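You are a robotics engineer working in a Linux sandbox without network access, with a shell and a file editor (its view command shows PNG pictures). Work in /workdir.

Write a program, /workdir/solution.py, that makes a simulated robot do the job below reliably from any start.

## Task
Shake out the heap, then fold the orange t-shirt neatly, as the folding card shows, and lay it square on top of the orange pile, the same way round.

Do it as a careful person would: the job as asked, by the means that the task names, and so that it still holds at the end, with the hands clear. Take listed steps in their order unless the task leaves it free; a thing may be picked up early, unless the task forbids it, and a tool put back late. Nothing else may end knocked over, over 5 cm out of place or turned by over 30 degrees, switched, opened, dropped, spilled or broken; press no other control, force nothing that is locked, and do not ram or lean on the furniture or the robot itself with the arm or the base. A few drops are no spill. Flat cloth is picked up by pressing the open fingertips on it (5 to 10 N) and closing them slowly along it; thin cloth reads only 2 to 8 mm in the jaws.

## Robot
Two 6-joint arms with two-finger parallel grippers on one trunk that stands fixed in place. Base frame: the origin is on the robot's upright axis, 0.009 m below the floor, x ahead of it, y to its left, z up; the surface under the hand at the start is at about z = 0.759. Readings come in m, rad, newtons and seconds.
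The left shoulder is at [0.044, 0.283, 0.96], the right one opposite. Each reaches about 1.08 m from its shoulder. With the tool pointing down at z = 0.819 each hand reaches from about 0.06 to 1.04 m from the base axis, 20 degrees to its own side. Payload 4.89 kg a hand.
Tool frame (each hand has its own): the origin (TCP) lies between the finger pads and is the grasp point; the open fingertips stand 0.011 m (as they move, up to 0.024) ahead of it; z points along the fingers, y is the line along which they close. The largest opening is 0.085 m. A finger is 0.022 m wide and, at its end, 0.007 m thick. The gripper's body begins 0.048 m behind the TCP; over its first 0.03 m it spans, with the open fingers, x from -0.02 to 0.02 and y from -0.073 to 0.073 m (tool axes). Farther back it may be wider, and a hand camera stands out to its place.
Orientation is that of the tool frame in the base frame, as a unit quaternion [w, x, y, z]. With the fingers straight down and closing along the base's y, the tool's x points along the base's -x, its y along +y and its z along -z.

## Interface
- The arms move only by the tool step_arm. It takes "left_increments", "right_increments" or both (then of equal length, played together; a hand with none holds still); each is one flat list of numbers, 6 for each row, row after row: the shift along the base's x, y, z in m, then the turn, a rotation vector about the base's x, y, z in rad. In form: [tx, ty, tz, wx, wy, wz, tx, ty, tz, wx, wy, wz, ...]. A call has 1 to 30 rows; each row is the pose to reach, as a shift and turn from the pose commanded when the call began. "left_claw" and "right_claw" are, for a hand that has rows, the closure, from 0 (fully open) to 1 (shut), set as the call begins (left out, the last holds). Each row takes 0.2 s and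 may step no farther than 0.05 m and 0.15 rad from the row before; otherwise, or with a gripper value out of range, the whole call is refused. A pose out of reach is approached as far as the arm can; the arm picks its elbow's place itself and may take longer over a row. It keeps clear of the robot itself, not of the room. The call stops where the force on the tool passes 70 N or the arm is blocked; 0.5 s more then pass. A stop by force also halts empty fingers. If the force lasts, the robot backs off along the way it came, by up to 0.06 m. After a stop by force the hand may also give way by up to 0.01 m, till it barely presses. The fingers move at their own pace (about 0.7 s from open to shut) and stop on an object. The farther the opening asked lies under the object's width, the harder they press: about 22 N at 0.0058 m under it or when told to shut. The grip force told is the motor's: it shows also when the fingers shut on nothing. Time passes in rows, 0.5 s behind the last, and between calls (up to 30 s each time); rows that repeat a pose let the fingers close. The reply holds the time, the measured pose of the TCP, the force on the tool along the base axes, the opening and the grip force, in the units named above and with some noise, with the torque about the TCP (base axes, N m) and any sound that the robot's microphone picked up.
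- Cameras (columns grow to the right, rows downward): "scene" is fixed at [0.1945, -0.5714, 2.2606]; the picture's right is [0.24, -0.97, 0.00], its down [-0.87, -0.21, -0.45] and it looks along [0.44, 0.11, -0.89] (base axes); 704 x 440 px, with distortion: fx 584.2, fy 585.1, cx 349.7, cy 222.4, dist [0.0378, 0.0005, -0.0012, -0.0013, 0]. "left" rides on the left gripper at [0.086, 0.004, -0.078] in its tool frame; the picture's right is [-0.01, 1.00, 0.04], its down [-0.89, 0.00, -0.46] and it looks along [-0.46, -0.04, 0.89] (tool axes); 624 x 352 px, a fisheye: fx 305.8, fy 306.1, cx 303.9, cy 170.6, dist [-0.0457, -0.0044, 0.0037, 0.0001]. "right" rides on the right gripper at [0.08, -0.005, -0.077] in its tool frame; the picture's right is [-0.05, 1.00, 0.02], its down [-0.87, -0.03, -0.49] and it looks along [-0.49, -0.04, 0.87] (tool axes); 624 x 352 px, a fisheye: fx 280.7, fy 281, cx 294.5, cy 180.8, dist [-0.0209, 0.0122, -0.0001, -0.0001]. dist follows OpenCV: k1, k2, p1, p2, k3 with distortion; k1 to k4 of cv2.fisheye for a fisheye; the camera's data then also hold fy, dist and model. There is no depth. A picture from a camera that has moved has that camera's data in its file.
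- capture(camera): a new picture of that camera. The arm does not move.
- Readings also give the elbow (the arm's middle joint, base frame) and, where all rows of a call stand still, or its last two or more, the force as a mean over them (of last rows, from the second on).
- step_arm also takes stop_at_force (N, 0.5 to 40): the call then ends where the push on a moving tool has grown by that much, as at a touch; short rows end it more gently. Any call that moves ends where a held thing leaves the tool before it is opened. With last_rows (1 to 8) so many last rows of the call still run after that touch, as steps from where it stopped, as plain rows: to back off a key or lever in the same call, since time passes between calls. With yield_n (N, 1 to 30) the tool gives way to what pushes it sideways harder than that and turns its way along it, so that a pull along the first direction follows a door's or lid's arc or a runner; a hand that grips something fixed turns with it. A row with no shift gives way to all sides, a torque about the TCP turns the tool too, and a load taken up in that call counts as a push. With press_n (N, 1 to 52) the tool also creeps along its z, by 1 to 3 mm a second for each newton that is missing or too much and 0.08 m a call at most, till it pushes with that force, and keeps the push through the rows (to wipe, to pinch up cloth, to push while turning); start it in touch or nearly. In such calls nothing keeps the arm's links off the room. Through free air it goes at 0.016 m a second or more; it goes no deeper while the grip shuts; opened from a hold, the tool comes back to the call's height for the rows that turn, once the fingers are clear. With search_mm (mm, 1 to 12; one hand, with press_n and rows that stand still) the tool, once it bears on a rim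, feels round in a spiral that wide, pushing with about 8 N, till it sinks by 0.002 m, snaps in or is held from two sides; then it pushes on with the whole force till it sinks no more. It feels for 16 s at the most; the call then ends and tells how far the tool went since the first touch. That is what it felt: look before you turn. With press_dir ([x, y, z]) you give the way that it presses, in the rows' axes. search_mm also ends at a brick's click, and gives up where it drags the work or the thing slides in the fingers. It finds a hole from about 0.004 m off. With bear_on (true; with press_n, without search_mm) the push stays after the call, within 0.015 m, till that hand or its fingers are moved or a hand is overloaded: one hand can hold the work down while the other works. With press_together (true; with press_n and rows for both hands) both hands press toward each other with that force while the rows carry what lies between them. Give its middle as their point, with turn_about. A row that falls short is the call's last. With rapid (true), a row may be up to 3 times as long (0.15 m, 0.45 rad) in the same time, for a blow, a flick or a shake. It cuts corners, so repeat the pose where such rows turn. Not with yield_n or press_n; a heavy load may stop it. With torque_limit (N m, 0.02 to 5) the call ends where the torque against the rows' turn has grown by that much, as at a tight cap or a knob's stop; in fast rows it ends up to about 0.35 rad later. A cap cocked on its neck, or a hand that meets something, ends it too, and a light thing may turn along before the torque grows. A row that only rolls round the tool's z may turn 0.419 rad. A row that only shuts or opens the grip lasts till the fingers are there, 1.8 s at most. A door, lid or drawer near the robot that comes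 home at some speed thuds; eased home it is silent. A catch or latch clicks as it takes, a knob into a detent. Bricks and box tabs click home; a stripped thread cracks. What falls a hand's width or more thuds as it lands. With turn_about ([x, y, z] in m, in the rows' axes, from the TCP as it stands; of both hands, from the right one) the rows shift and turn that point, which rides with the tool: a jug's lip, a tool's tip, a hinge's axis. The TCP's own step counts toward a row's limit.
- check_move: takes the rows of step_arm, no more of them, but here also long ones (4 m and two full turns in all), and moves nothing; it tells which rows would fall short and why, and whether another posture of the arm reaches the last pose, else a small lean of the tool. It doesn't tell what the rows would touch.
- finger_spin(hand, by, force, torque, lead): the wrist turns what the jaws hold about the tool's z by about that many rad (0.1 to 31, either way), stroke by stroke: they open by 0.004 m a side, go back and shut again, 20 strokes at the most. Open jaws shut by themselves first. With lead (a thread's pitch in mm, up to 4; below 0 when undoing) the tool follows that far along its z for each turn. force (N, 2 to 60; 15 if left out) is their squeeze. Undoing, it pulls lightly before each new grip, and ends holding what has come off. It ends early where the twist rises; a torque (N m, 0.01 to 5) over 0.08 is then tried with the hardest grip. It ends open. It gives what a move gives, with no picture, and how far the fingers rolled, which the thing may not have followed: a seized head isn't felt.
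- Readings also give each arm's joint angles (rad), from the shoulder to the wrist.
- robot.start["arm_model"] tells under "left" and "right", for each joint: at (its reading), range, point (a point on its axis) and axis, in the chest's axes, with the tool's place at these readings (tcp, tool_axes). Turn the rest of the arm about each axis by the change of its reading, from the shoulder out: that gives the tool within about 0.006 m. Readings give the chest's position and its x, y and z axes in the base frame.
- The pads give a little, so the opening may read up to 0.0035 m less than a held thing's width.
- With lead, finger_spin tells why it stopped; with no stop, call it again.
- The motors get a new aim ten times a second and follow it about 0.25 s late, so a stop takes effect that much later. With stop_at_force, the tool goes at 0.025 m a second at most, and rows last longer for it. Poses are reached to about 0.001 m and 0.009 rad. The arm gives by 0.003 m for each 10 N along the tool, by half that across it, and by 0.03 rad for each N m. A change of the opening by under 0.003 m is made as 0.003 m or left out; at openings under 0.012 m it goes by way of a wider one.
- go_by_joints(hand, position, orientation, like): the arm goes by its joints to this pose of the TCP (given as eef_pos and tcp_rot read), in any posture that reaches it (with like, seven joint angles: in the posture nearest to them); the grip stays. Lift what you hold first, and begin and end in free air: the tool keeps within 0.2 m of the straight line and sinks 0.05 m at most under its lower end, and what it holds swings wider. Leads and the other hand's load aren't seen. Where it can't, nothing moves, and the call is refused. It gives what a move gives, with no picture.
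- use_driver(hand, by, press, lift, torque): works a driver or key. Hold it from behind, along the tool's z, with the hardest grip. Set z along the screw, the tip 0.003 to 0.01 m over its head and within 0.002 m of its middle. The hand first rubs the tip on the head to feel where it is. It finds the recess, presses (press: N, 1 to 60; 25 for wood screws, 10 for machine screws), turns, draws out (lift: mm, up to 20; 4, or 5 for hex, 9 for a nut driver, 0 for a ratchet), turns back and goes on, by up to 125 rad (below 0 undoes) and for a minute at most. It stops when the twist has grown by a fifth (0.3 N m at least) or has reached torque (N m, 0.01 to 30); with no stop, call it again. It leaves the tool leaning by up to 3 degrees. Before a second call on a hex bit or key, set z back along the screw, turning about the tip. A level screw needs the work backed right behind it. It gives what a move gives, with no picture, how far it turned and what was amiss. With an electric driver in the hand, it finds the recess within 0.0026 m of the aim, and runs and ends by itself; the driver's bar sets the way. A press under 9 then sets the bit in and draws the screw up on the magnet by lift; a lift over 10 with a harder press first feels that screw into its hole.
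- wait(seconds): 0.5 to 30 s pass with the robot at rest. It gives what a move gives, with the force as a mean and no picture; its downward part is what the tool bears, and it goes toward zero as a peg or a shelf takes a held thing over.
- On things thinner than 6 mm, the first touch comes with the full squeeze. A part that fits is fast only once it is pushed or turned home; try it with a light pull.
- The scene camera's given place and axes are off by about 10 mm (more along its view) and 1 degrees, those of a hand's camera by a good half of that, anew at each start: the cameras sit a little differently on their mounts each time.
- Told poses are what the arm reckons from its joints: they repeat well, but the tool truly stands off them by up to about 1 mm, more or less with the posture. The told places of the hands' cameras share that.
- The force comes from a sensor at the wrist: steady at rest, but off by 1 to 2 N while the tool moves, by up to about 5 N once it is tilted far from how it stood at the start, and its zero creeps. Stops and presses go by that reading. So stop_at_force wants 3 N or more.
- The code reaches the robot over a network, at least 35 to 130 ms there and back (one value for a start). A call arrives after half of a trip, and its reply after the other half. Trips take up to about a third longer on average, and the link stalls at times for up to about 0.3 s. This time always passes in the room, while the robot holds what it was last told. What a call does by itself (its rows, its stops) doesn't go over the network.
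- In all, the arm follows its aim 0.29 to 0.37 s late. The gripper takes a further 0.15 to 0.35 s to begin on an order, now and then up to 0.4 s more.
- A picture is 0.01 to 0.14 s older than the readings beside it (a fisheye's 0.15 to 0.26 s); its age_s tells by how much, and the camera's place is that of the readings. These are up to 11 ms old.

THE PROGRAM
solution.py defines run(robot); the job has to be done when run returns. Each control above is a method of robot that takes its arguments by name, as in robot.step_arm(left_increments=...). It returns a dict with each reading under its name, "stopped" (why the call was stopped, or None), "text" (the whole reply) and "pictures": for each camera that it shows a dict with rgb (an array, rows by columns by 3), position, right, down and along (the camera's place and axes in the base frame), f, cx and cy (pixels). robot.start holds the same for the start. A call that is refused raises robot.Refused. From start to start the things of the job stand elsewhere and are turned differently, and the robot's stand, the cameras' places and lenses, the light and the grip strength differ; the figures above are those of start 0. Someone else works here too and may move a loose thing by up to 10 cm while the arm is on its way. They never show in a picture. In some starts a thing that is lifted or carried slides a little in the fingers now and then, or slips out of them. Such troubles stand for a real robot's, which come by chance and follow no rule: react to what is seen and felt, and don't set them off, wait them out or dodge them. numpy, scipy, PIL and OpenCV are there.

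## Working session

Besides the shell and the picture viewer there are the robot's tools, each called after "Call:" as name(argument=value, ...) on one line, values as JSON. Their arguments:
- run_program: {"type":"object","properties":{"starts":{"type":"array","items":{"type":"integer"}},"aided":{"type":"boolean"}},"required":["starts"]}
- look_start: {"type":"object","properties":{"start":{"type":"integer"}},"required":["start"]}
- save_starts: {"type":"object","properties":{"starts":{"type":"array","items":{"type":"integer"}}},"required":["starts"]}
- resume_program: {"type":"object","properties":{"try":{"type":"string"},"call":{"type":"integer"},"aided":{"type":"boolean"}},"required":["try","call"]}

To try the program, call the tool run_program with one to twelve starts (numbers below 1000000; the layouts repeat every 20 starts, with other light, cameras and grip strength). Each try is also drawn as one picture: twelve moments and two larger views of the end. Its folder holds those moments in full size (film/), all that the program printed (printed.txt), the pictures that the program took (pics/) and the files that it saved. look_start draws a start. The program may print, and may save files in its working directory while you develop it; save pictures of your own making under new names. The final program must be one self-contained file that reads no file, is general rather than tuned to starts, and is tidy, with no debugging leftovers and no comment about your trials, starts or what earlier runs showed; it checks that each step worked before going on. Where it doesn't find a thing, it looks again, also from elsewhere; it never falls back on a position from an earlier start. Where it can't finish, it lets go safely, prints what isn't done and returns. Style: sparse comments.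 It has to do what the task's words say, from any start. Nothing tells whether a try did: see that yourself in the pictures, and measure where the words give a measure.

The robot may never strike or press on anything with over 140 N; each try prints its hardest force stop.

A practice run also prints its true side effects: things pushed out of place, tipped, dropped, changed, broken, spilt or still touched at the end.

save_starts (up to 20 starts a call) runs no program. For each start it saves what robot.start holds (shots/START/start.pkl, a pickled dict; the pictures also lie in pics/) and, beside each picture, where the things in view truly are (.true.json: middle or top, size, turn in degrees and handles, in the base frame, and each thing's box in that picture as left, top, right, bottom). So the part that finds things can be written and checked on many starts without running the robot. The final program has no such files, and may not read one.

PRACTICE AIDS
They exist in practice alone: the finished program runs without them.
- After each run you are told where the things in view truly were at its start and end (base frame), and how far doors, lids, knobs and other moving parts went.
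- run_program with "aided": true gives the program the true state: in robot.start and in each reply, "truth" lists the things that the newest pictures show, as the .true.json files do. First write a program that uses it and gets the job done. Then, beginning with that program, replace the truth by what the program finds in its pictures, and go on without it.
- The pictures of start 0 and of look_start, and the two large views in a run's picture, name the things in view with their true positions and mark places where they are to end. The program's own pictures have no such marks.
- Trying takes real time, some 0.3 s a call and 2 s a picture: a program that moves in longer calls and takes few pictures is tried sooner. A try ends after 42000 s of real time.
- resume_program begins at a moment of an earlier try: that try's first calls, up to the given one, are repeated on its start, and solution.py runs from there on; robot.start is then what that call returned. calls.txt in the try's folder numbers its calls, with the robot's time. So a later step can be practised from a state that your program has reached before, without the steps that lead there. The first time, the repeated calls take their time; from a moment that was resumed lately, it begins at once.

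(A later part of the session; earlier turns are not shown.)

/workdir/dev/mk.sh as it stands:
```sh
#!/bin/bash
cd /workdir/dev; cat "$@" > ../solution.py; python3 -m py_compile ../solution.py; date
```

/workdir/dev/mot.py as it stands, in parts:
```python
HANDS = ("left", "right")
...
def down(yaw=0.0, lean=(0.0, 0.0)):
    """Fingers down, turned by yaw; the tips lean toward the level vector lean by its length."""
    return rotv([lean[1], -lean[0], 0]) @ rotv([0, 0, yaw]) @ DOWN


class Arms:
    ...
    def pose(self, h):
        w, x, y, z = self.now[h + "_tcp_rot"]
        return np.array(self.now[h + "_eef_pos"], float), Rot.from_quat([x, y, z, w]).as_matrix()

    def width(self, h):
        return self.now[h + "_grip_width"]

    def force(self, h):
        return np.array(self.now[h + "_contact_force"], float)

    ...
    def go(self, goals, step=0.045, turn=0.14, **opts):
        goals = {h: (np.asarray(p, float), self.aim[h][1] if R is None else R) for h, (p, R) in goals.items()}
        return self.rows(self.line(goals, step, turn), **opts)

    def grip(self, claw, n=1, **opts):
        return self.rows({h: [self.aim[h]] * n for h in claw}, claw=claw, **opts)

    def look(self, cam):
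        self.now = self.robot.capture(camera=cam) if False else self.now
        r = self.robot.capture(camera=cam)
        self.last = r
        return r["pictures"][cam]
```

```bash
cd /workdir; ls -R runs/003_start1 | head -60; cat runs/003_start1/calls.txt | cut -c1-200; grep -E "^==" runs/003_start1/printed.txt; grep -n "dict_keys" runs/003_start1/printed.txt | cut -c1-900
```

```text
runs/003_start1:
calls.txt
film
film.png
pics
printed.txt
solution.py

runs/003_start1/film:
00_0s.png
01_0s.png
02_3s.png
03_3s.png
04_3s.png
05_9s.png
06_9s.png
07_12s.png
08_12s.png
09_12s.png
10_12s.png
11_12s.png

runs/003_start1/pics:
000_left.json
000_left.png
000_right.json
000_right.png
000_scene.json
000_scene.png
002_right.json
002_right.png
003_left.json
003_left.png
004_scene.json
004_scene.png
008_left.json
008_left.png
010_right.json
010_right.png
011_left.json
011_left.png
012_scene.json
012_scene.png
1 2.9 s step_arm
2 3.0 s capture
3 3.1 s capture
4 3.1 s capture
5 4.5 s step_arm
6 8.9 s step_arm
7 8.9 s capture
8 12.1 s step_arm
9 12.2 s capture
10 12.2 s capture
11 12.3 s capture
== a 1.8 dict_keys(['stopped', 'text', 'time_s', 'left_eef_pos', 'left_tcp_rot', 'left_contact_force', 'left_torque', 'left_grip_width', 'left_gripper_force', 'left_joint angles', 'left_elbow', 'right_eef_pos', 'right_tcp_rot', 'right_contact_force', 'right_torque', 'right_grip_width', 'right_gripper_force', 'right_joint angles', 'right_elbow', "left joints allow a turn about the tool's z of", "right joints allow a turn about the tool's z of", 'chest position', 'chest axes', 'head pan, tilt', 'truth', 'pictures']) []
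== b 3.7  []
== c 8.1  []
== d 59.9  []
== e 109.5  []
== f 115.1  []
2:== a 1.8 dict_keys(['stopped', 'text', 'time_s', 'left_eef_pos', 'left_tcp_rot', 'left_contact_force', 'left_torque', 'left_grip_width', 'left_gripper_force', 'left_joint angles', 'left_elbow', 'right_eef_pos', 'right_tcp_rot', 'right_contact_force', 'right_torque', 'right_grip_width', 'right_gripper_force', 'right_joint angles', 'right_elbow', "left joints allow a turn about the tool's z of", "right joints allow a turn about the tool's z of", 'chest position', 'chest axes', 'head pan, tilt', 'truth', 'pictures']) []
26:taken dict_keys(['stopped', 'text', 'taken', 'truth', 'pictures'])
```

View /workdir/runs/003_start1/film.png

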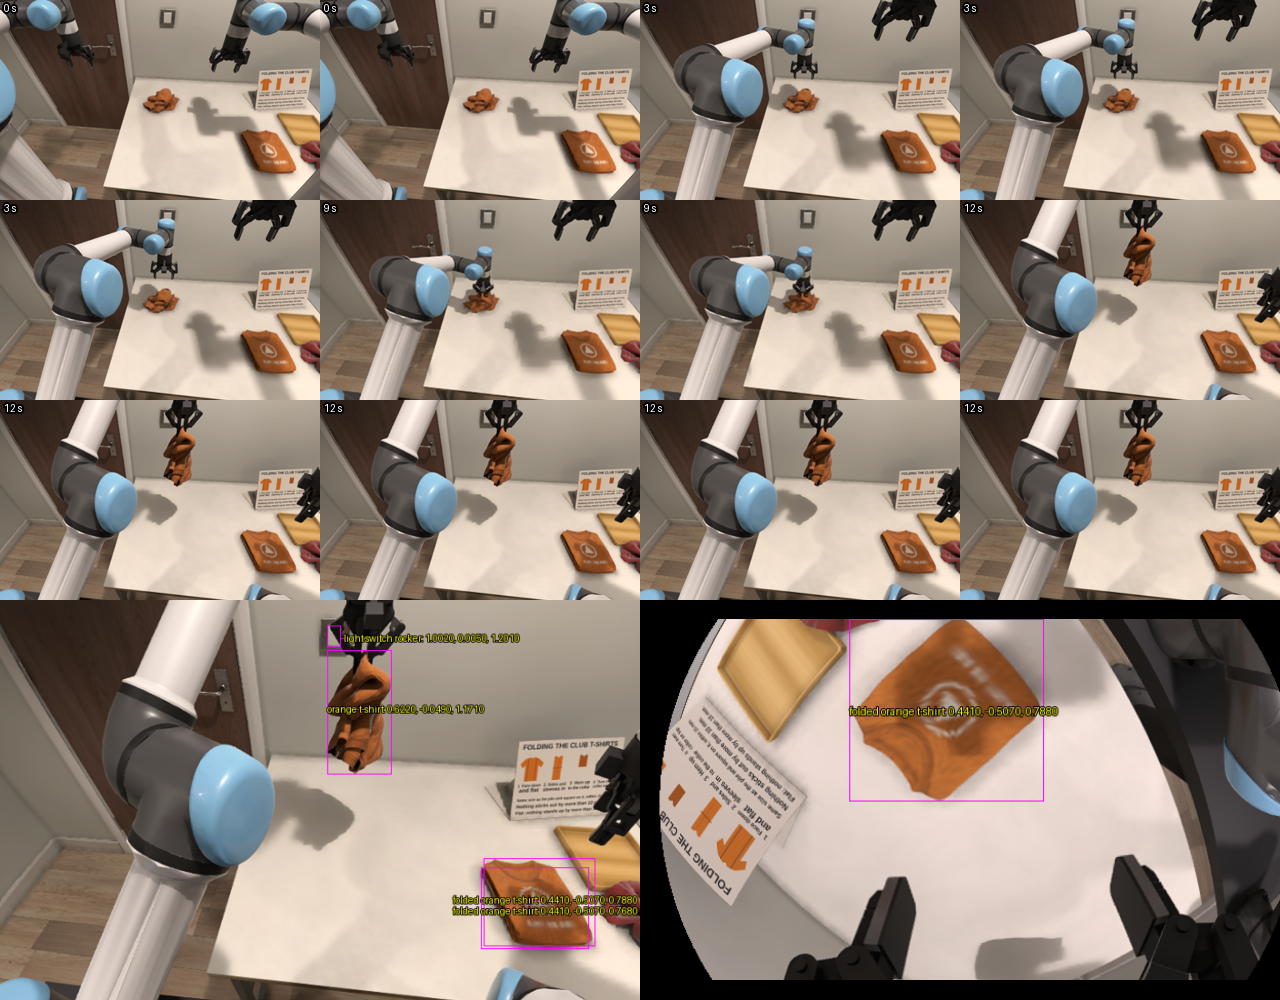

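```bash
cd /workdir; which gcc g++ cc clang rustc go tcc as ld; python3 -c "
import pkgutil
print([m.name for m in pkgutil.iter_modules() if 'site-packages' in str(m.module_finder)])"; lscpu | grep -E "Model name|Flags" | cut -c1-600
python3 -c "
from PIL import Image
W=Image.new('RGB',(1248,704))
for k,n in enumerate(['002_right','003_left','008_left','011_left']):
    W.paste(Image.open(f'runs/003_start1/pics/{n}.png'),(624*(k%2),352*(k//2)))
W.save('pics/a.png')"
```

```text
['OpenGL', 'PIL', 'absl', 'etils', 'fsspec', 'glfw', 'importlib_resources', 'mujoco', 'numpy', 'scipy', 'typing_extensions', 'zipp']which: no gcc in (/usr/local/sbin:/usr/local/bin:/usr/sbin:/usr/bin:/sbin:/bin)
which: no g++ in (/usr/local/sbin:/usr/local/bin:/usr/sbin:/usr/bin:/sbin:/bin)
which: no cc in (/usr/local/sbin:/usr/local/bin:/usr/sbin:/usr/bin:/sbin:/bin)
which: no clang in (/usr/local/sbin:/usr/local/bin:/usr/sbin:/usr/bin:/sbin:/bin)
which: no rustc in (/usr/local/sbin:/usr/local/bin:/usr/sbin:/usr/bin:/sbin:/bin)
which: no go in (/usr/local/sbin:/usr/local/bin:/usr/sbin:/usr/bin:/sbin:/bin)
which: no tcc in (/usr/local/sbin:/usr/local/bin:/usr/sbin:/usr/bin:/sbin:/bin)
which: no as in (/usr/local/sbin:/usr/local/bin:/usr/sbin:/usr/bin:/sbin:/bin)
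which: no ld in (/usr/local/sbin:/usr/local/bin:/usr/sbin:/usr/bin:/sbin:/bin)
bash: lscpu: command not found
```

View /workdir/pics/a.png

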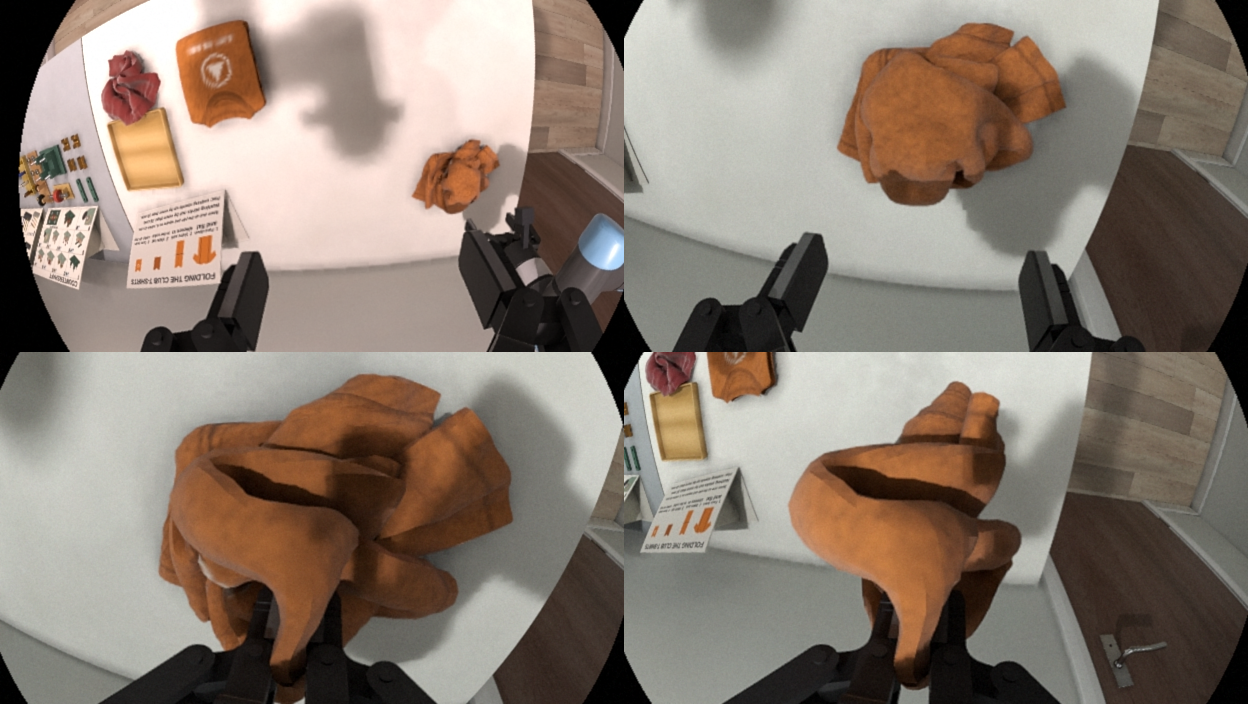

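```bash
cd /workdir/dev && cat > kin.py <<'EOF'


class Reach:
    """Closed-form posture of one arm, in the elbow-up branch that it starts in."""

    def __init__(self, start, hand):
        m = start["arm_model"][hand]
        pt = np.array(m["point"]) + np.array(start["chest position"])
        across = np.array(m["axis"][1])
        flat = lambda v: np.linalg.norm(v - across * (v @ across))
        self.base = pt[0]
        self.upper, self.fore = flat(pt[3] - pt[1]), flat(pt[4] - pt[3])
        self.side = (pt[6] - pt[0]) @ across
        self.link = np.linalg.norm(np.cross(pt[6] - pt[5], m["axis"][6]))
        self.tool = abs((np.array(m["tcp"]) + start["chest position"] - pt[5]) @ np.array(m["axis"][6]))

    def posture(self, p, R):
        z = R[:, 2]
        wrist = np.asarray(p) - self.tool * z
        d = wrist - self.base
        r = np.hypot(d[0], d[1])
        pan = np.arctan2(d[1], d[0]) - np.arcsin(np.clip(self.side / r, -1, 1))
        out = np.array([np.cos(pan), np.sin(pan), 0])
        across = np.array([-np.sin(pan), np.cos(pan), 0])
        link = np.cross(z, across)
        clear = np.linalg.norm(link)
        link = link / max(clear, 1e-9)
        knuckle = wrist - self.link * link
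        end = knuckle - self.side * across
        a, b = (end - self.base) @ out, (end - self.base)[2]
        span = np.hypot(a, b)
        bend = np.arccos(np.clip((self.upper**2 + span**2 - self.fore**2) / (2 * self.upper * span), -1, 1))
        up = np.arctan2(b, a) + bend
        elbow = self.base + self.upper * (np.cos(up) * out + np.sin(up) * np.array([0, 0, 1.0]))
        roll = np.arctan2(np.cross(link, -R[:, 0]) @ -z, link @ -R[:, 0])
        return dict(spare=self.upper + self.fore - span, span=span, clear=clear, roll=roll,
                    chain=np.array([self.base, elbow, end, knuckle, wrist, p]))
EOF
cat cam.py mot.py kin.py > lib.py; python3 -c "
from lib import *
import pickle
d=pickle.load(open('../shots/1/start.pkl','rb'))
np.set_printoptions(precision=3,suppress=True)
K={h:Reach(d,h) for h in HANDS}
print(vars(K['left']),vars(K['right']))
print(K['left'].posture([0.6082, -0.0448, 1.2674],down()))
print(K['right'].posture([0.4,-0.45,1.1],down(1.0)))
for h,p in [('left',[0.55,-0.3,1.45]),('left',[0.5,-0.15,1.45]),('right',[0.55,0.1,1.45]),('left',[0.55,-0.3,0.93]),('left',[0.55,0.1,0.93]),('right',[0.55,-0.3,0.93])]:
    v=np.array(p[:2])-K[h].base[:2]; v/=np.linalg.norm(v)
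    for l in [0,0.5,1.0,1.3,1.57]:
        q=K[h].posture(p,down(np.arctan2(v[1],v[0]),v*l))
        print(h,p,l,round(q['spare'],3),round(q['clear'],2),round(q['roll'],2),q['chain'][2])
"
```

```text
{'base': array([0.06, 0.42, 0.96]), 'upper': np.float64(0.424981912813351), 'fore': np.float64(0.3919772975939155), 'side': np.float64(-0.13406635999999997), 'link': np.float64(0.10002569538443816), 'tool': np.float64(0.24207657999999976)} {'base': array([ 0.06, -0.42,  0.96]), 'upper': np.float64(0.4249796074571205), 'fore': np.float64(0.39195970399418356), 'side': np.float64(0.13396594), 'link': np.float64(0.10003834068549616), 'tool': np.float64(0.24204179)}
{'spare': np.float64(-0.0009018596495136144), 'span': np.float64(0.8178610700567801), 'clear': np.float64(0.9999999999999999), 'roll': np.float64(0.5154438331391873), 'chain': array([[ 0.06 ,  0.42 ,  0.96 ],
       [ 0.334,  0.265,  1.246],
       [ 0.587,  0.121,  1.509],
       [ 0.521,  0.005,  1.509],
       [ 0.608, -0.045,  1.509],
       [ 0.608, -0.045,  1.267]])}
{'spare': np.float64(0.3792459914808114), 'span': np.float64(0.43769331997049266), 'clear': np.float64(0.9999999999999999), 'roll': np.float64(1.4909358097496483), 'chain': array([[ 0.06 , -0.42 ,  0.96 ],
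       [-0.097, -0.336,  1.346],
       [ 0.249, -0.521,  1.342],
       [ 0.312, -0.403,  1.342],
       [ 0.4  , -0.45 ,  1.342],
       [ 0.4  , -0.45 ,  1.1  ]])}
left [0.55, -0.3, 1.45] 0 -0.238 1.0 -0.15 [ 0.58  -0.135  1.692]
left [0.55, -0.3, 1.45] 0.5 -0.109 1.0 -0.16 [ 0.519 -0.047  1.615]
left [0.55, -0.3, 1.45] 1.0 0.013 0.99 -0.11 [0.489 0.003 1.497]
left [0.55, -0.3, 1.45] 1.3 0.065 0.98 -0.06 [0.491 0.009 1.419]
left [0.55, -0.3, 1.45] 1.57 0.089 0.98 -0.0 [ 0.506 -0.002  1.35 ]
left [0.5, -0.15, 1.45] 0 -0.134 1.0 -0.19 [0.514 0.017 1.692]
left [0.5, -0.15, 1.45] 0.5 -0.008 0.99 -0.2 [0.446 0.101 1.615]
left [0.5, -0.15, 1.45] 1.0 0.12 0.98 -0.14 [0.413 0.151 1.498]
left [0.5, -0.15, 1.45] 1.3 0.181 0.96 -0.08 [0.415 0.159 1.419]
left [0.5, -0.15, 1.45] 1.57 0.215 0.96 -0.0 [0.431 0.15  1.35 ]
right [0.55, 0.1, 1.45] 0 -0.131 1.0 0.19 [ 0.548 -0.067  1.692]
right [0.55, 0.1, 1.45] 0.5 -0.004 0.99 0.2 [ 0.472 -0.145  1.615]
right [0.55, 0.1, 1.45] 1.0 0.124 0.98 0.15 [ 0.433 -0.191  1.497]
right [0.55, 0.1, 1.45] 1.3 0.185 0.96 0.08 [ 0.434 -0.199  1.419]
right [0.55, 0.1, 1.45] 1.57 0.219 0.96 0.0 [ 0.451 -0.192  1.35 ]
left [0.55, -0.3, 0.93] 0 0.028 1.0 -0.15 [ 0.58  -0.135  1.172]
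left [0.55, -0.3, 0.93] 0.5 0.149 1.0 -0.16 [ 0.519 -0.047  1.095]
left [0.55, -0.3, 0.93] 1.0 0.218 0.99 -0.11 [0.489 0.003 0.977]
left [0.55, -0.3, 0.93] 1.3 0.218 0.98 -0.06 [0.491 0.009 0.899]
left [0.55, -0.3, 0.93] 1.57 0.189 0.98 -0.0 [ 0.506 -0.002  0.83 ]
left [0.55, 0.1, 0.93] 0 0.302 1.0 -0.23 [0.502 0.26  1.172]
left [0.55, 0.1, 0.93] 0.5 0.431 0.99 -0.26 [0.406 0.317 1.096]
left [0.55, 0.1, 0.93] 1.0 0.516 0.96 -0.2 [0.353 0.355 0.978]
left [0.55, 0.1, 0.93] 1.3 0.514 0.93 -0.11 [0.351 0.365 0.899]
left [0.55, 0.1, 0.93] 1.57 0.476 0.92 -0.0 [0.371 0.364 0.83 ]
right [0.55, -0.3, 0.93] 0 0.376 1.0 0.27 [ 0.446 -0.431  1.172]
right [0.55, -0.3, 0.93] 0.5 0.509 0.99 0.31 [ 0.334 -0.451  1.097]
right [0.55, -0.3, 0.93] 1.0 0.605 0.93 0.26 [ 0.266 -0.466  0.979]
right [0.55, -0.3, 0.93] 1.3 0.603 0.88 0.15 [ 0.258 -0.476  0.899]
right [0.55, -0.3, 0.93] 1.57 0.557 0.86 0.0 [ 0.276 -0.486  0.83 ]
```

```bash
cd /workdir/dev && python3 - <<'EOF'
s=open('mot.py').read()
s=s.replace("        self.now = self.robot.capture(camera=cam) if False else self.now\n","")
open('mot.py','w').write(s)
EOF
cat > dbg.py <<'EOF'

import time
np.set_printoptions(precision=3, suppress=True, linewidth=200)
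T0 = time.time()
def truth(A, name='orange t-shirt'):
    for t in (A.now.get('truth') or []):
        if t['name'] == name:
            return t
def say(A, s):
    t = truth(A)
    extra = [l for l in A.now['text'].split('\n') if not l.startswith(('time_s', 'left_', 'right_', 'chest', 'head', 'left joints', 'right joints'))]
    print('==', s, 'real', round(time.time() - T0), 'sim', A.now['time_s'], 'L', A.pose('left')[0], A.width('left'), A.force('left'), 'R', A.pose('right')[0], A.width('right'), A.force('right'), A.now['stopped'], extra)
    if t:
        print('     own', np.array(t['own_corners']).tolist(), 'neck', t['neck'], 'open', t['lies_open'], 'top', t['top_z'])
EOF
cat > e2.py <<'EOF'

def run(robot):
    print('begin', time.ctime())
    A = Arms(robot)
    K = {h: Reach(robot.start, h) for h in HANDS}
    other = {'left': 'right', 'right': 'left'}
    sgn = {'left': 1, 'right': -1}
    def radial(h, p):
        v = np.array(p[:2]) - K[h].base[:2]
        return v / np.linalg.norm(v)
    def out(h, p, lean):
        v = radial(h, p)
        return np.array(p, float), down(np.arctan2(v[1], v[0]), v * lean)
    sh = truth(A)
    c = np.array(sh['centre']); own = np.array(sh['own_corners']); z0 = own[2, 2] - 0.002
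    mid = np.array([0.55, c[1] - 0.13])
    h = 'left'
    tip = own[2, :2] + (c[:2] - own[2, :2]) * 0.2
    A.go({h: out(h, [*tip, z0 + 0.16], 0), 'right': ([0.45, mid[1] - 0.35, 1.1], down())}, claw={h: 0.4})
    A.go({h: out(h, [*tip, z0 + 0.03], 0)})
    say(A, 'over')
    A.go({h: out(h, [*tip, z0], 0)}, stop_at_force=5)
    say(A, 'touch')
    A.grip({h: 1}, n=5, press_n=7)
    say(A, 'pinch')
    A.go({h: out(h, [*tip, z0 + 0.2], 0)})
    for k in range(2):
        g = other[h]
        A.go({h: out(h, [*mid, 1.5], 1.0), g: out(g, [*(mid - radial(g, mid) * 0.25), 1.0], 1.1)})
        say(A, 'up')
        A.look(g); A.look('scene')
        own = np.array(truth(A)['own_corners'])
        if k == 0:
            i = np.argmin(own[:2, 2]); first = i
        else:
            i = 1 - first
        p = own[i] + [0, 0, 0.02 if k == 0 else 0.0]
        v = np.r_[radial(g, p), 0]
        A.go({g: out(g, p - v * 0.1, 1.1)}, claw={g: 0})
        A.look(g)
        own = np.array(truth(A)['own_corners'])
        p = own[i] + [0, 0, 0.02 if k == 0 else 0.0]
        A.go({g: out(g, p + v * 0.01, 1.1)})
        A.look(g)
        A.grip({g: 1}, n=4)
        say(A, 'grip')
        if k == 0:
            A.grip({h: 0}, n=2)
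            say(A, 'rel')
            A.go({h: out(h, [*(mid - radial(h, mid) * 0.25), 1.3], 1.1)})
            h = g
    say(A, 'both')
    d = np.linalg.norm(A.pose('left')[0] - A.pose('right')[0])
    print('d', d)
    A.go({h: out(h, [0.6, mid[1] + sgn[h] * d * 0.35, 1.35 + 0.35 * d * np.sign(A.pose(h)[0][2] - A.pose(other[h])[0][2])], 1.0) for h in HANDS})
    A.go({h: out(h, [0.7, mid[1] + sgn[h] * d * 0.5, 1.3], 1.0) for h in HANDS})
    say(A, 'spread')
    A.look('scene')
    A.go({h: out(h, [0.76, mid[1] + sgn[h] * d * 0.5, 1.17], 0.8) for h in HANDS})
    say(A, 'far')
    A.go({h: ([0.36, mid[1] + sgn[h] * d * 0.5, z0 + 0.04], down(-sgn[h] * 0.8, [0.3, 0])) for h in HANDS})
    say(A, 'laid')
    A.grip({h: 0.3 for h in HANDS}, n=2)
    A.go({h: ([0.5, mid[1] + sgn[h] * 0.2, 1.2], down()) for h in HANDS})
    say(A, 'end')
    A.look('scene'); A.look('left'); A.look('right')
    print('end', time.ctime())
EOF
./mk.sh cam.py mot.py kin.py dbg.py e2.py
```

```text
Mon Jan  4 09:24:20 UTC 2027
```

Call:
run_program(starts=[3,4,9], aided=true)

```text
start 3: the program ran to its end; ended at 59 s after 33 calls; force stops 0; side effects: none; picture: runs/004_start3/film.png
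truly, at the start (base frame, m): orange t-shirt middle [0.722, 0.014, 0.785], its own corners (two of the hem, then the upper outer ends) [[0.801, 0.004, 0.755], [0.728, 0.009, 0.755], [0.692, 0.12, 0.755], [0.762, -0.072, 0.755]], the middle of its top edge [0.644, 0.051, 0.759], 20% lying open
truly, at the end (base frame, m): orange t-shirt middle [0.516, -0.14, 0.761], its own corners (two of the hem, then the upper outer ends) [[0.328, -0.295, 0.764], [0.357, -0.023, 0.768], [0.608, 0.011, 0.755], [0.627, -0.183, 0.777]], the middle of its top edge [0.704, -0.142, 0.755], 67% lying open
truly, parts that move: light switch rocker turns from -7 (shut) to 7 (open) degrees: 7 at the start, 7 to 7 on the way, 7 at the end; door lever turns from 0 (shut) to 40 (open) degrees: -0 at the start, -0 to -0 on the way, -0 at the end
36  0.861] 0.0023 [-1.2 -1.4  1.9] None []
     own [[0.574, -0.036, 0.838], [0.534, -0.084, 0.997], [0.602, -0.039, 1.272], [0.657, -0.071, 0.864]] neck [0.638, -0.12, 1.097] open 0.09 top 1.3
== rel real 399 sim 26.7 L [ 0.603 -0.039  1.3  ] 0.0851 [ 1.7 -1.  -0.9] R [ 0.573 -0.036  0.861] 0.0023 [-1.2 -1.3  1.7] None []
     own [[0.574, -0.036, 0.838], [0.589, -0.08, 0.819], [0.653, -0.198, 0.77], [0.651, -0.081, 0.755]] neck [0.649, -0.125, 0.758] open 0.15 top 0.894
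== up real 455 sim 32.5 L [0.381 0.069 1.   ] 0.0851 [ 2.5 -1.3 -0.8] R [ 0.55  -0.116  1.5  ] 0.0023 [-0.8 -1.1  0.9] None []
     own [[0.55, -0.117, 1.477], [0.502, -0.122, 1.305], [0.611, -0.177, 1.076], [0.526, -0.089, 1.21]] neck [0.539, -0.167, 1.112] open 0.11 top 1.531
== grip real 565 sim 44.8 L [ 0.508 -0.127  1.305] 0.0043 [ 2.3 -0.9 -1.1] R [ 0.55  -0.116  1.5  ] 0.0023 [-0.8 -1.1  1. ] None []
     own [[0.55, -0.116, 1.477], [0.518, -0.139, 1.303], [0.625, -0.158, 1.075], [0.525, -0.093, 1.21]] neck [0.551, -0.166, 1.11] open 0.1 top 1.531
== both real 565 sim 44.8 L [ 0.508 -0.127  1.305] 0.0043 [ 2.3 -0.9 -1.1] R [ 0.55  -0.116  1.5  ] 0.0023 [-0.8 -1.1  1. ] None []
     own [[0.55, -0.116, 1.477], [0.518, -0.139, 1.303], [0.625, -0.158, 1.075], [0.525, -0.093, 1.21]] neck [0.551, -0.166, 1.11] open 0.1 top 1.531
d 0.20045820013159849
== spread real 607 sim 47.6 L [ 0.7   -0.017  1.299] 0.0043 [ 1.2 -5.3 -1.3] R [ 0.7   -0.216  1.3  ] 0.0023 [-0.7  3.4  2.5] None []
     own [[0.701, -0.215, 1.279], [0.713, -0.024, 1.296], [0.791, -0.005, 1.008], [0.765, -0.15, 1.02]] neck [0.735, -0.113, 0.936] open 0.13 top 1.329
== far real 631 sim 49.3 L [ 0.76  -0.017  1.17 ] 0.0043 [ 1.2 -4.8 -1.6] R [ 0.76  -0.215  1.169] 0.0023 [0.1 3.1 1.9] None []
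     own [[0.757, -0.216, 1.149], [0.772, -0.024, 1.164], [0.807, 0.017, 0.868], [0.812, -0.162, 0.883]] neck [0.798, -0.125, 0.802] open 0.12 top 1.201
== laid real 683 sim 52.6 L [ 0.361 -0.018  0.793] 0.005 [ 0.  -7.  -0.9] R [ 0.361 -0.215  0.794] 0.0023 [1.5 6.3 0.9] None []
     own [[0.354, -0.226, 0.781], [0.369, -0.021, 0.781], [0.608, 0.011, 0.755], [0.627, -0.183, 0.777]] neck [0.704, -0.142, 0.755] open 0.57 top 0.825
== end real 733 sim 58.2 L [0.5   0.084 1.2  ] 0.0597 [ 0.4  0.2 -0.3] R [ 0.5   -0.317  1.2  ] 0.0597 [-0.1  0.1 -0.3] None []
     own [[0.328, -0.295, 0.764], [0.357, -0.023, 0.768], [0.608, 0.011, 0.755], [0.627, -0.183, 0.777]] neck [0.704, -0.142, 0.755] open 0.67 top 0.786
end Mon Jan  4 09:36:53 2027

start 4: the program ran to its end; ended at 45 s after 33 calls; force stops 0; side effects: none; picture: runs/004_start4/film.png
truly, at the start (base frame, m): orange t-shirt middle [0.737, 0.188, 0.773], its own corners (two of the hem, then the upper outer ends) [[0.816, 0.179, 0.743], [0.743, 0.183, 0.743], [0.705, 0.294, 0.743], [0.778, 0.103, 0.743]], the middle of its top edge [0.658, 0.225, 0.747], 20% lying open
truly, at the end (base frame, m): orange t-shirt middle [0.607, -0.021, 0.767], its own corners (two of the hem, then the upper outer ends) [[0.745, -0.121, 0.744], [0.538, -0.108, 0.747], [0.649, -0.062, 0.743], [0.444, -0.067, 0.75]], the middle of its top edge [0.584, 0.043, 0.743], 30% lying open
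truly, parts that move: door lever turns from 0 (shut) to 40 (open) degrees: -0 at the start, -0 to -0 on the way, -0 at the end; light switch rocker turns from -7 (shut) to 7 (open) degrees: 7 at the start, 7 to 7 on the way, 7 at the end
] 0.0853 [-1.3 -1.6  0.4] R [0.543 0.059 1.414] 0.0019 [ 0.1 -2.3 -2.5] None ["left hand out of reach, approached as far as the arm can: row 8 (row 8: the arm would meet the robot's body; short by 0.005 m and 0.0 rad)"]
     own [[0.535, 0.046, 1.388], [0.526, -0.046, 1.228], [0.582, 0.0, 1.004], [0.503, -0.032, 1.158]] neck [0.585, 0.139, 1.053] open 0.15 top 1.447
== grip real 463 sim 35.3 L [0.348 0.207 1.062] 0.0 [-1.2 -1.6  0.1] R [0.542 0.059 1.414] 0.0019 [ 0.1 -2.2 -2.6] None []
     own [[0.535, 0.046, 1.388], [0.525, -0.045, 1.227], [0.566, -0.005, 1.006], [0.502, -0.03, 1.157]] neck [0.586, 0.139, 1.053] open 0.15 top 1.447
== both real 463 sim 35.3 L [0.348 0.207 1.062] 0.0 [-1.2 -1.6  0.1] R [0.542 0.059 1.414] 0.0019 [ 0.1 -2.2 -2.6] None []
     own [[0.535, 0.046, 1.388], [0.525, -0.045, 1.227], [0.566, -0.005, 1.006], [0.502, -0.03, 1.157]] neck [0.586, 0.139, 1.053] open 0.15 top 1.447
d 0.428950976219894
== spread real 479 sim 37.4 L [0.348 0.207 1.062] 0.0 [-0.9 -1.7  0. ] R [0.566 0.018 1.414] 0.0019 [-0.5 -3.  -2.9] None ["left hand out of reach, approached as far as the arm can: row 1 (row 1: the arm would meet the robot's body; short by 0.043 m and 0.035 rad)"]
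     own [[0.557, 0.006, 1.388], [0.558, -0.091, 1.228], [0.587, -0.062, 1.009], [0.535, -0.078, 1.158]] neck [0.625, 0.084, 1.052] open 0.14 top 1.447
== far real 490 sim 38.5 L [0.348 0.207 1.062] 0.0 [-0.8 -1.5  0. ] R [0.585 0.    1.39 ] 0.0019 [-0.4 -2.8 -2.2] None ["left hand out of reach, approached as far as the arm can: row 1 (row 1: the arm would meet the robot's body; short by 0.043 m and 0.052 rad)"]
     own [[0.576, -0.012, 1.364], [0.579, -0.111, 1.205], [0.603, -0.077, 0.984], [0.566, -0.098, 1.133]] neck [0.647, 0.063, 1.028] open 0.13 top 1.423
== laid real 499 sim 39.5 L [0.348 0.207 1.06 ] 0.0 [-0.7 -1.8 -0.2] R [ 0.57  -0.01   1.349] 0.0019 [-0.3 -2.5 -2.2] None ["left hand out of reach, approached as far as the arm can: row 1 (row 1: the arm would meet the robot's body; short by 0.018 m and 0.052 rad)"]
     own [[0.56, -0.023, 1.324], [0.556, -0.125, 1.166], [0.585, -0.079, 0.939], [0.536, -0.113, 1.095]] neck [0.596, 0.053, 0.982] open 0.14 top 1.382
== end real 518 sim 44.1 L [0.499 0.258 1.2  ] 0.0597 [-0.2 -0.7 -0.5] R [ 0.5   -0.143  1.2  ] 0.0591 [-0.1  0.4  0.2] None []
     own [[0.745, -0.121, 0.744], [0.538, -0.108, 0.747], [0.649, -0.062, 0.743], [0.444, -0.067, 0.75]] neck [0.584, 0.043, 0.743] open 0.3 top 0.83
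end Mon Jan  4 09:33:17 2027

start 9: the program ran to its end; ended at 52 s after 33 calls; force stops 0; side effects: club tee on the floor; picture: runs/004_start9/film.png
truly, at the start (base frame, m): orange t-shirt middle [0.713, 0.055, 0.789], its own corners (two of the hem, then the upper outer ends) [[0.789, 0.033, 0.759], [0.718, 0.049, 0.759], [0.699, 0.164, 0.759], [0.739, -0.036, 0.759]], the middle of its top edge [0.642, 0.104, 0.763], 21% lying open; folded orange t-shirt middle [0.477, -0.478, 0.787]; folded orange t-shirt middle [0.477, -0.478, 0.767]
truly, at the end (base frame, m): orange t-shirt middle [0.436, 0.33, 0.027], its own corners (two of the hem, then the upper outer ends) [[0.335, 0.332, 0.029], [0.284, 0.486, 0.018], [0.426, 0.328, 0.067], [0.463, 0.265, 0.039]], the middle of its top edge [0.584, 0.314, 0.039], 34% lying open
truly, parts that move: light switch rocker turns from -7 (shut) to 7 (open) degrees: 7 at the start, 7 to 7 on the way, 7 at the end; door lever turns from 0 (shut) to 40 (open) degrees: -0 at the start, -0 to -0 on the way, -0 at the end
ow 13: the arm would meet the robot's body; short by 0.003 m and 0.0 rad)"]
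     own [[0.539, -0.119, 0.759], [0.599, -0.089, 0.759], [0.554, -0.102, 0.816], [0.648, -0.056, 0.759]] neck [0.57, -0.152, 0.767] open 0.18 top 0.865
== grip real 395 sim 37.9 L [ 0.521 -0.015  0.799] 0.0046 [-1.4 -0.6 -1.8] R [ 0.551 -0.075  1.499] 0.0 [ 2.6 -1.9  0.4] None ['hardest press of base, trunk or arm so far: 55 N', 'stops so far: 2']
     own [[0.539, -0.119, 0.759], [0.599, -0.089, 0.759], [0.555, -0.104, 0.815], [0.648, -0.056, 0.759]] neck [0.57, -0.152, 0.767] open 0.18 top 0.866
== both real 395 sim 37.9 L [ 0.521 -0.015  0.799] 0.0046 [-1.4 -0.6 -1.8] R [ 0.551 -0.075  1.499] 0.0 [ 2.6 -1.9  0.4] None ['hardest press of base, trunk or arm so far: 55 N', 'stops so far: 2']
     own [[0.539, -0.119, 0.759], [0.599, -0.089, 0.759], [0.555, -0.104, 0.815], [0.648, -0.056, 0.759]] neck [0.57, -0.152, 0.767] open 0.18 top 0.866
d 0.7032598026334222
== spread real 449 sim 42.8 L [0.7   0.277 1.3  ] 0.0046 [-2.2 -0.9 -1.4] R [ 0.701 -0.426  1.299] 0.0 [ 3.6 -2.6  2.4] None ['hardest press of base, trunk or arm so far: 55 N', 'stops so far: 2']
     own [[0.681, 0.25, 1.148], [0.753, 0.284, 1.15], [0.733, 0.15, 1.096], [0.701, 0.321, 1.061]] neck [0.775, 0.248, 1.068] open 0.16 top 1.321
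== far real 464 sim 44.4 L [0.76  0.276 1.17 ] 0.0046 [-1.1 -1.3 -0.7] R [ 0.761 -0.426  1.169] 0.0 [ 2.6 -2.   2.4] None ['hardest press of base, trunk or arm so far: 55 N', 'stops so far: 2']
     own [[0.731, 0.245, 1.015], [0.802, 0.283, 1.011], [0.8, 0.147, 0.958], [0.742, 0.319, 0.928]] neck [0.826, 0.252, 0.927] open 0.16 top 1.189
== laid real 490 sim 47.5 L [0.391 0.277 0.826] 0.0046 [-0.6 -0.5  0.2] R [ 0.405 -0.426  0.837] 0.0 [ 1.4 -1.2  0.9] None ["right hand out of reach, approached as far as the arm can: row 12 (row 12: the arm would meet the robot's body; short by 0.018 m and 0.035 rad)", 'hardest press of base, trunk or arm so far: 55 N', 'stops so far: 2']
     own [[0.365, 0.251, 0.691], [0.5, 0.262, 0.721], [0.614, 0.174, 0.765], [0.353, 0.328, 0.577]] neck [0.572, 0.279, 0.622] open 0.23 top 0.835
== end real 510 sim 52.1 L [0.499 0.125 1.2  ] 0.0592 [-0.7 -0.7  0. ] R [ 0.499 -0.274  1.2  ] 0.0598 [ 0.  -0.2 -0.5] None ['hardest press of base, trunk or arm so far: 55 N', 'stops so far: 2']
     own [[0.335, 0.332, 0.029], [0.284, 0.486, 0.018], [0.426, 0.328, 0.067], [0.463, 0.265, 0.039]] neck [0.584, 0.314, 0.039] open 0.34 top 0.095
end Mon Jan  4 09:33:10 2027
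```

View /workdir/runs/004_start3/film.png

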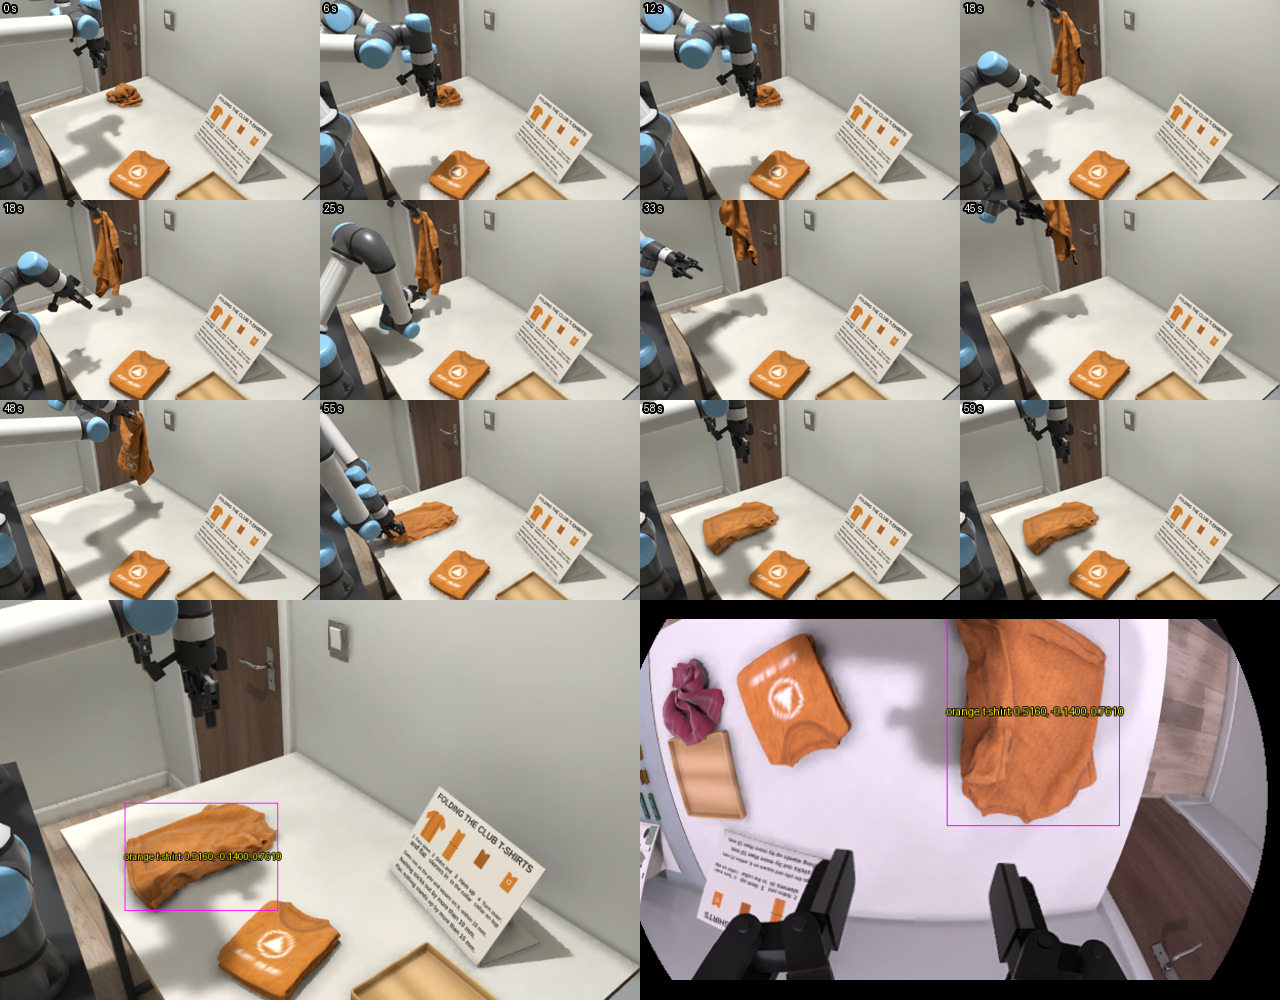

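```bash
cd /workdir; head -16 runs/004_start3/printed.txt | cut -c1-330; cat runs/004_start3/calls.txt | tr '\n' ';'; echo; head -16 runs/004_start9/printed.txt | cut -c1-400;  ls runs/004_start3/pics/*.png | tr '\n' ' '
cat > dev/mont.py <<'EOF'
import sys
from PIL import Image, ImageDraw
out=sys.argv[1]; cols=int(sys.argv[2]); sc=float(sys.argv[3]); fs=sys.argv[4:]
ims=[Image.open(f).convert('RGB') for f in fs]
ims=[i.resize((int(i.width*sc),int(i.height*sc)),Image.LANCZOS) for i in ims]
w=max(i.width for i in ims);h=max(i.height for i in ims)
W=Image.new('RGB',(w*cols,h*((len(ims)+cols-1)//cols)))
for k,(i,f) in enumerate(zip(ims,fs)):
    W.paste(i,(w*(k%cols),h*(k//cols)))
    ImageDraw.Draw(W).text((w*(k%cols)+3,h*(k//cols)+3),f.replace('runs/','').replace('/pics','').replace('.png',''),fill=(0,0,255),stroke_width=1,stroke_fill=(255,255,255))
W.save(out)
EOF
python3 dev/mont.py pics/a.png 3 0.9 $(ls runs/004_start3/pics/*.png | tail -12)
```

```text
begin Mon Jan  4 09:24:38 2027
== over real 10 sim 4.3 L [0.697 0.099 0.784] 0.0512 [0.5 0.1 0.6] R [ 0.45  -0.466  1.1  ] 0.0851 [0.  0.  0.2] None []
     own [[0.801, 0.004, 0.755], [0.728, 0.009, 0.755], [0.692, 0.119, 0.755], [0.762, -0.072, 0.755]] neck [0.644, 0.052, 0.759] open 0.2 top 0.85
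== touch real 32 sim 5.7 L [0.698 0.099 0.778] 0.0515 [ 0.2 -0.2  2.4] R [ 0.45  -0.466  1.1  ] 0.0851 [0.  0.1 0.3] stopped in row 1 (left hand): the force on the tool changed by as much as was asked; the commanded pose now lies on the row's line, as far along as the tool got ["stopped in row 1 (left hand): the force on the too
     own [[0.801, 0.004, 0.755], [0.728, 0.009, 0.755], [0.692, 0.119, 0.755], [0.762, -0.072, 0.755]] neck [0.643, 0.052, 0.759] open 0.2 top 0.85
== pinch real 179 sim 12.2 L [0.698 0.099 0.781] 0.0063 [-0.4 -1.3  6.8] R [ 0.45  -0.466  1.1  ] 0.0851 [-0.2 -0.2  0.4] None []
     own [[0.801, 0.004, 0.755], [0.727, 0.023, 0.755], [0.683, 0.108, 0.76], [0.762, -0.072, 0.755]] neck [0.644, 0.057, 0.758] open 0.2 top 0.846
== up real 269 sim 17.8 L [ 0.603 -0.039  1.3  ] 0.005 [ 1.8 -0.6 -1.4] R [ 0.387 -0.343  1.043] 0.0851 [ 0.3 -0.7  0.6] None ["right hand out of reach, approached as far as the arm can: row 9 (row 9: the arm would meet the robot's body; short by 0.021 m and 0.105 rad)"]
     own [[0.591, 0.007, 0.844], [0.534, -0.027, 0.998], [0.602, -0.038, 1.272], [0.634, -0.081, 0.863]] neck [0.649, -0.138, 1.104] open 0.11 top 1.301
== grip real 369 sim 24.5 L [ 0.603 -0.04   1.3  ] 0.005 [ 1.8 -1.  -1.3] R [ 0.573 -0.036  0.861] 0.0023 [-1.2 -1.4  1.9] None []
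     own [[0.574, -0.036, 0.838], [0.534, -0.084, 0.997], [0.602, -0.039, 1.272], [0.657, -0.071, 0.864]] neck [0.638, -0.12, 1.097] open 0.09 top 1.3
== rel real 399 sim 26.7 L [ 0.603 -0.039  1.3  ] 0.0851 [ 1.7 -1.  -0.9] R [ 0.573 -0.036  0.861] 0.0023 [-1.2 -1.3  1.7] None []
     own [[0.574, -0.036, 0.838], [0.589, -0.08, 0.819], [0.653, -0.198, 0.77], [0.651, -0.081, 0.755]] neck [0.649, -0.125, 0.758] open 0.15 top 0.894
== up real 455 sim 32.5 L [0.381 0.069 1.   ] 0.0851 [ 2.5 -1.3 -0.8] R [ 0.55  -0.116  1.5  ] 0.0023 [-0.8 -1.1  0.9] None []
     own [[0.55, -0.117, 1.477], [0.502, -0.122, 1.305], [0.611, -0.177, 1.076], [0.526, -0.089, 1.21]] neck [0.539, -0.167, 1.112] open 0.11 top 1.531
== grip real 565 sim 44.8 L [ 0.508 -0.127  1.305] 0.0043 [ 2.3 -0.9 -1.1] R [ 0.55  -0.116  1.5  ] 0.0023 [-0.8 -1.1  1. ] None []
1 3.0 s step_arm;2 4.3 s step_arm;3 5.7 s step_arm;4 12.2 s step_arm;5 14.6 s step_arm;6 17.8 s step_arm;7 17.9 s capture;8 18.0 s capture;9 20.6 s step_arm;10 20.7 s capture;11 21.8 s step_arm;12 22.0 s capture;13 24.5 s step_arm;14 26.7 s step_arm;15 28.7 s step_arm;16 32.5 s step_arm;17 32.6 s capture;18 32.8 s capture;19 35.1 s step_arm;20 35.2 s capture;21 37.4 s step_arm;22 37.6 s capture;23 44.8 s step_arm;24 46.1 s step_arm;25 47.6 s step_arm;26 47.8 s capture;27 49.3 s step_arm;28 52.6 s step_arm;29 55.3 s step_arm;30 58.2 s step_arm;31 58.3 s capture;32 58.4 s capture;33 58.6 s capture;
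begin Mon Jan  4 09:24:38 2027
== over real 28 sim 5.4 L [0.701 0.142 0.787] 0.0511 [0.  0.1 1.5] R [ 0.45  -0.425  1.099] 0.0851 [0.2 0.4 0. ] None []
     own [[0.789, 0.033, 0.759], [0.718, 0.05, 0.759], [0.7, 0.163, 0.759], [0.739, -0.036, 0.759]] neck [0.641, 0.107, 0.762] open 0.2 top 0.859
== touch real 46 sim 6.6 L [0.702 0.142 0.784] 0.0511 [-0.6  0.5  2.6] R [ 0.45  -0.425  1.099] 0.0851 [-0.2  0.2 -0.2] stopped in row 1 (left hand): the force on the tool changed by as much as was asked; the commanded pose now lies on the row's line, as far along as the tool got ["stopped in row 1 (left hand): the force on the tool changed by as much as was asked; the commanded pose now lies on t
     own [[0.789, 0.033, 0.759], [0.718, 0.051, 0.759], [0.7, 0.163, 0.759], [0.739, -0.036, 0.759]] neck [0.64, 0.108, 0.761] open 0.2 top 0.858
== pinch real 177 sim 13.1 L [0.702 0.142 0.786] 0.0049 [-0.7 -2.8  8.5] R [ 0.45  -0.425  1.099] 0.0851 [-0.3  0.4 -0.3] None []
     own [[0.789, 0.033, 0.759], [0.719, 0.064, 0.759], [0.7, 0.166, 0.764], [0.739, -0.036, 0.759]] neck [0.64, 0.111, 0.76] open 0.21 top 0.855
== up real 238 sim 17.8 L [ 0.572 -0.044  1.419] 0.0049 [-0.8 -0.6 -2.5] R [ 0.364 -0.256  1.017] 0.0851 [ 3.1 -2.2  0.3] None ["right hand out of reach, approached as far as the arm can: row 12 (row 12: the arm would meet the robot's body; short by 0.009 m and 0.052 rad)"]
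     own [[0.491, -0.062, 0.968], [0.554, -0.113, 1.113], [0.592, -0.033, 1.394], [0.596, -0.12, 0.983]] neck [0.521, -0.135, 1.221] open 0.12 top 1.418
== grip real 290 sim 22.4 L [ 0.572 -0.044  1.419] 0.0049 [-0.9 -0.5 -2.2] R [ 0.365 -0.254  1.018] 0.0 [ 3.4 -1.9  0.1] None []
     own [[0.532, -0.097, 0.965], [0.582, -0.105, 1.111], [0.591, -0.032, 1.395], [0.632, -0.079, 0.981]] neck [0.546, -0.13, 1.21] open 0.11 top 1.418
== rel real 313 sim 24.3 L [ 0.572 -0.044  1.419] 0.0851 [-1.2 -0.5 -1.9] R [ 0.365 -0.254  1.018] 0.0 [ 3.4 -1.8  0.1] None []
     own [[0.539, -0.119, 0.759], [0.599, -0.089, 0.759], [0.554, -0.102, 0.816], [0.648, -0.056, 0.759]] neck [0.57, -0.152, 0.767] open 0.18 top 0.866
== up real 333 sim 29.7 L [0.373 0.103 1.003] 0.0851 [-1.5  0.2 -2.4] R [ 0.55  -0.075  1.499] 0.0 [ 3.3 -1.5 -0.2] None ["left hand out of reach, approached as far as the arm can: row 13 (row 13: the arm would meet the robot's body; short by 0.003 m and 0.0 rad)"]
     own [[0.539, -0.119, 0.759], [0.599, -0.089, 0.759], [0.554, -0.102, 0.816], [0.648, -0.056, 0.759]] neck [0.57, -0.152, 0.767] open 0.18 top 0.865
== grip real 395 sim 37.9 L [ 0.521 -0.015  0.799] 0.0046 [-1.4 -0.6 -1.8] R [ 0.551 -0.075  1.499] 0.0 [ 2.6 -1.9  0.4] None ['hardest press of base, trunk or arm so far: 55 N', 'stops so far: 2']
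runs/004_start3/pics/000_left.png runs/004_start3/pics/000_right.png runs/004_start3/pics/000_scene.png runs/004_start3/pics/010_right.png runs/004_start3/pics/011_scene.png runs/004_start3/pics/013_right.png runs/004_start3/pics/015_right.png runs/004_start3/pics/022_left.png runs/004_start3/pics/023_scene.png runs/004_start3/pics/025_left.png runs/004_start3/pics/027_left.png runs/004_start3/pics/032_scene.png runs/004_start3/pics/038_scene.png runs/004_start3/pics/039_left.png runs/004_start3/pics/040_right.png 
```

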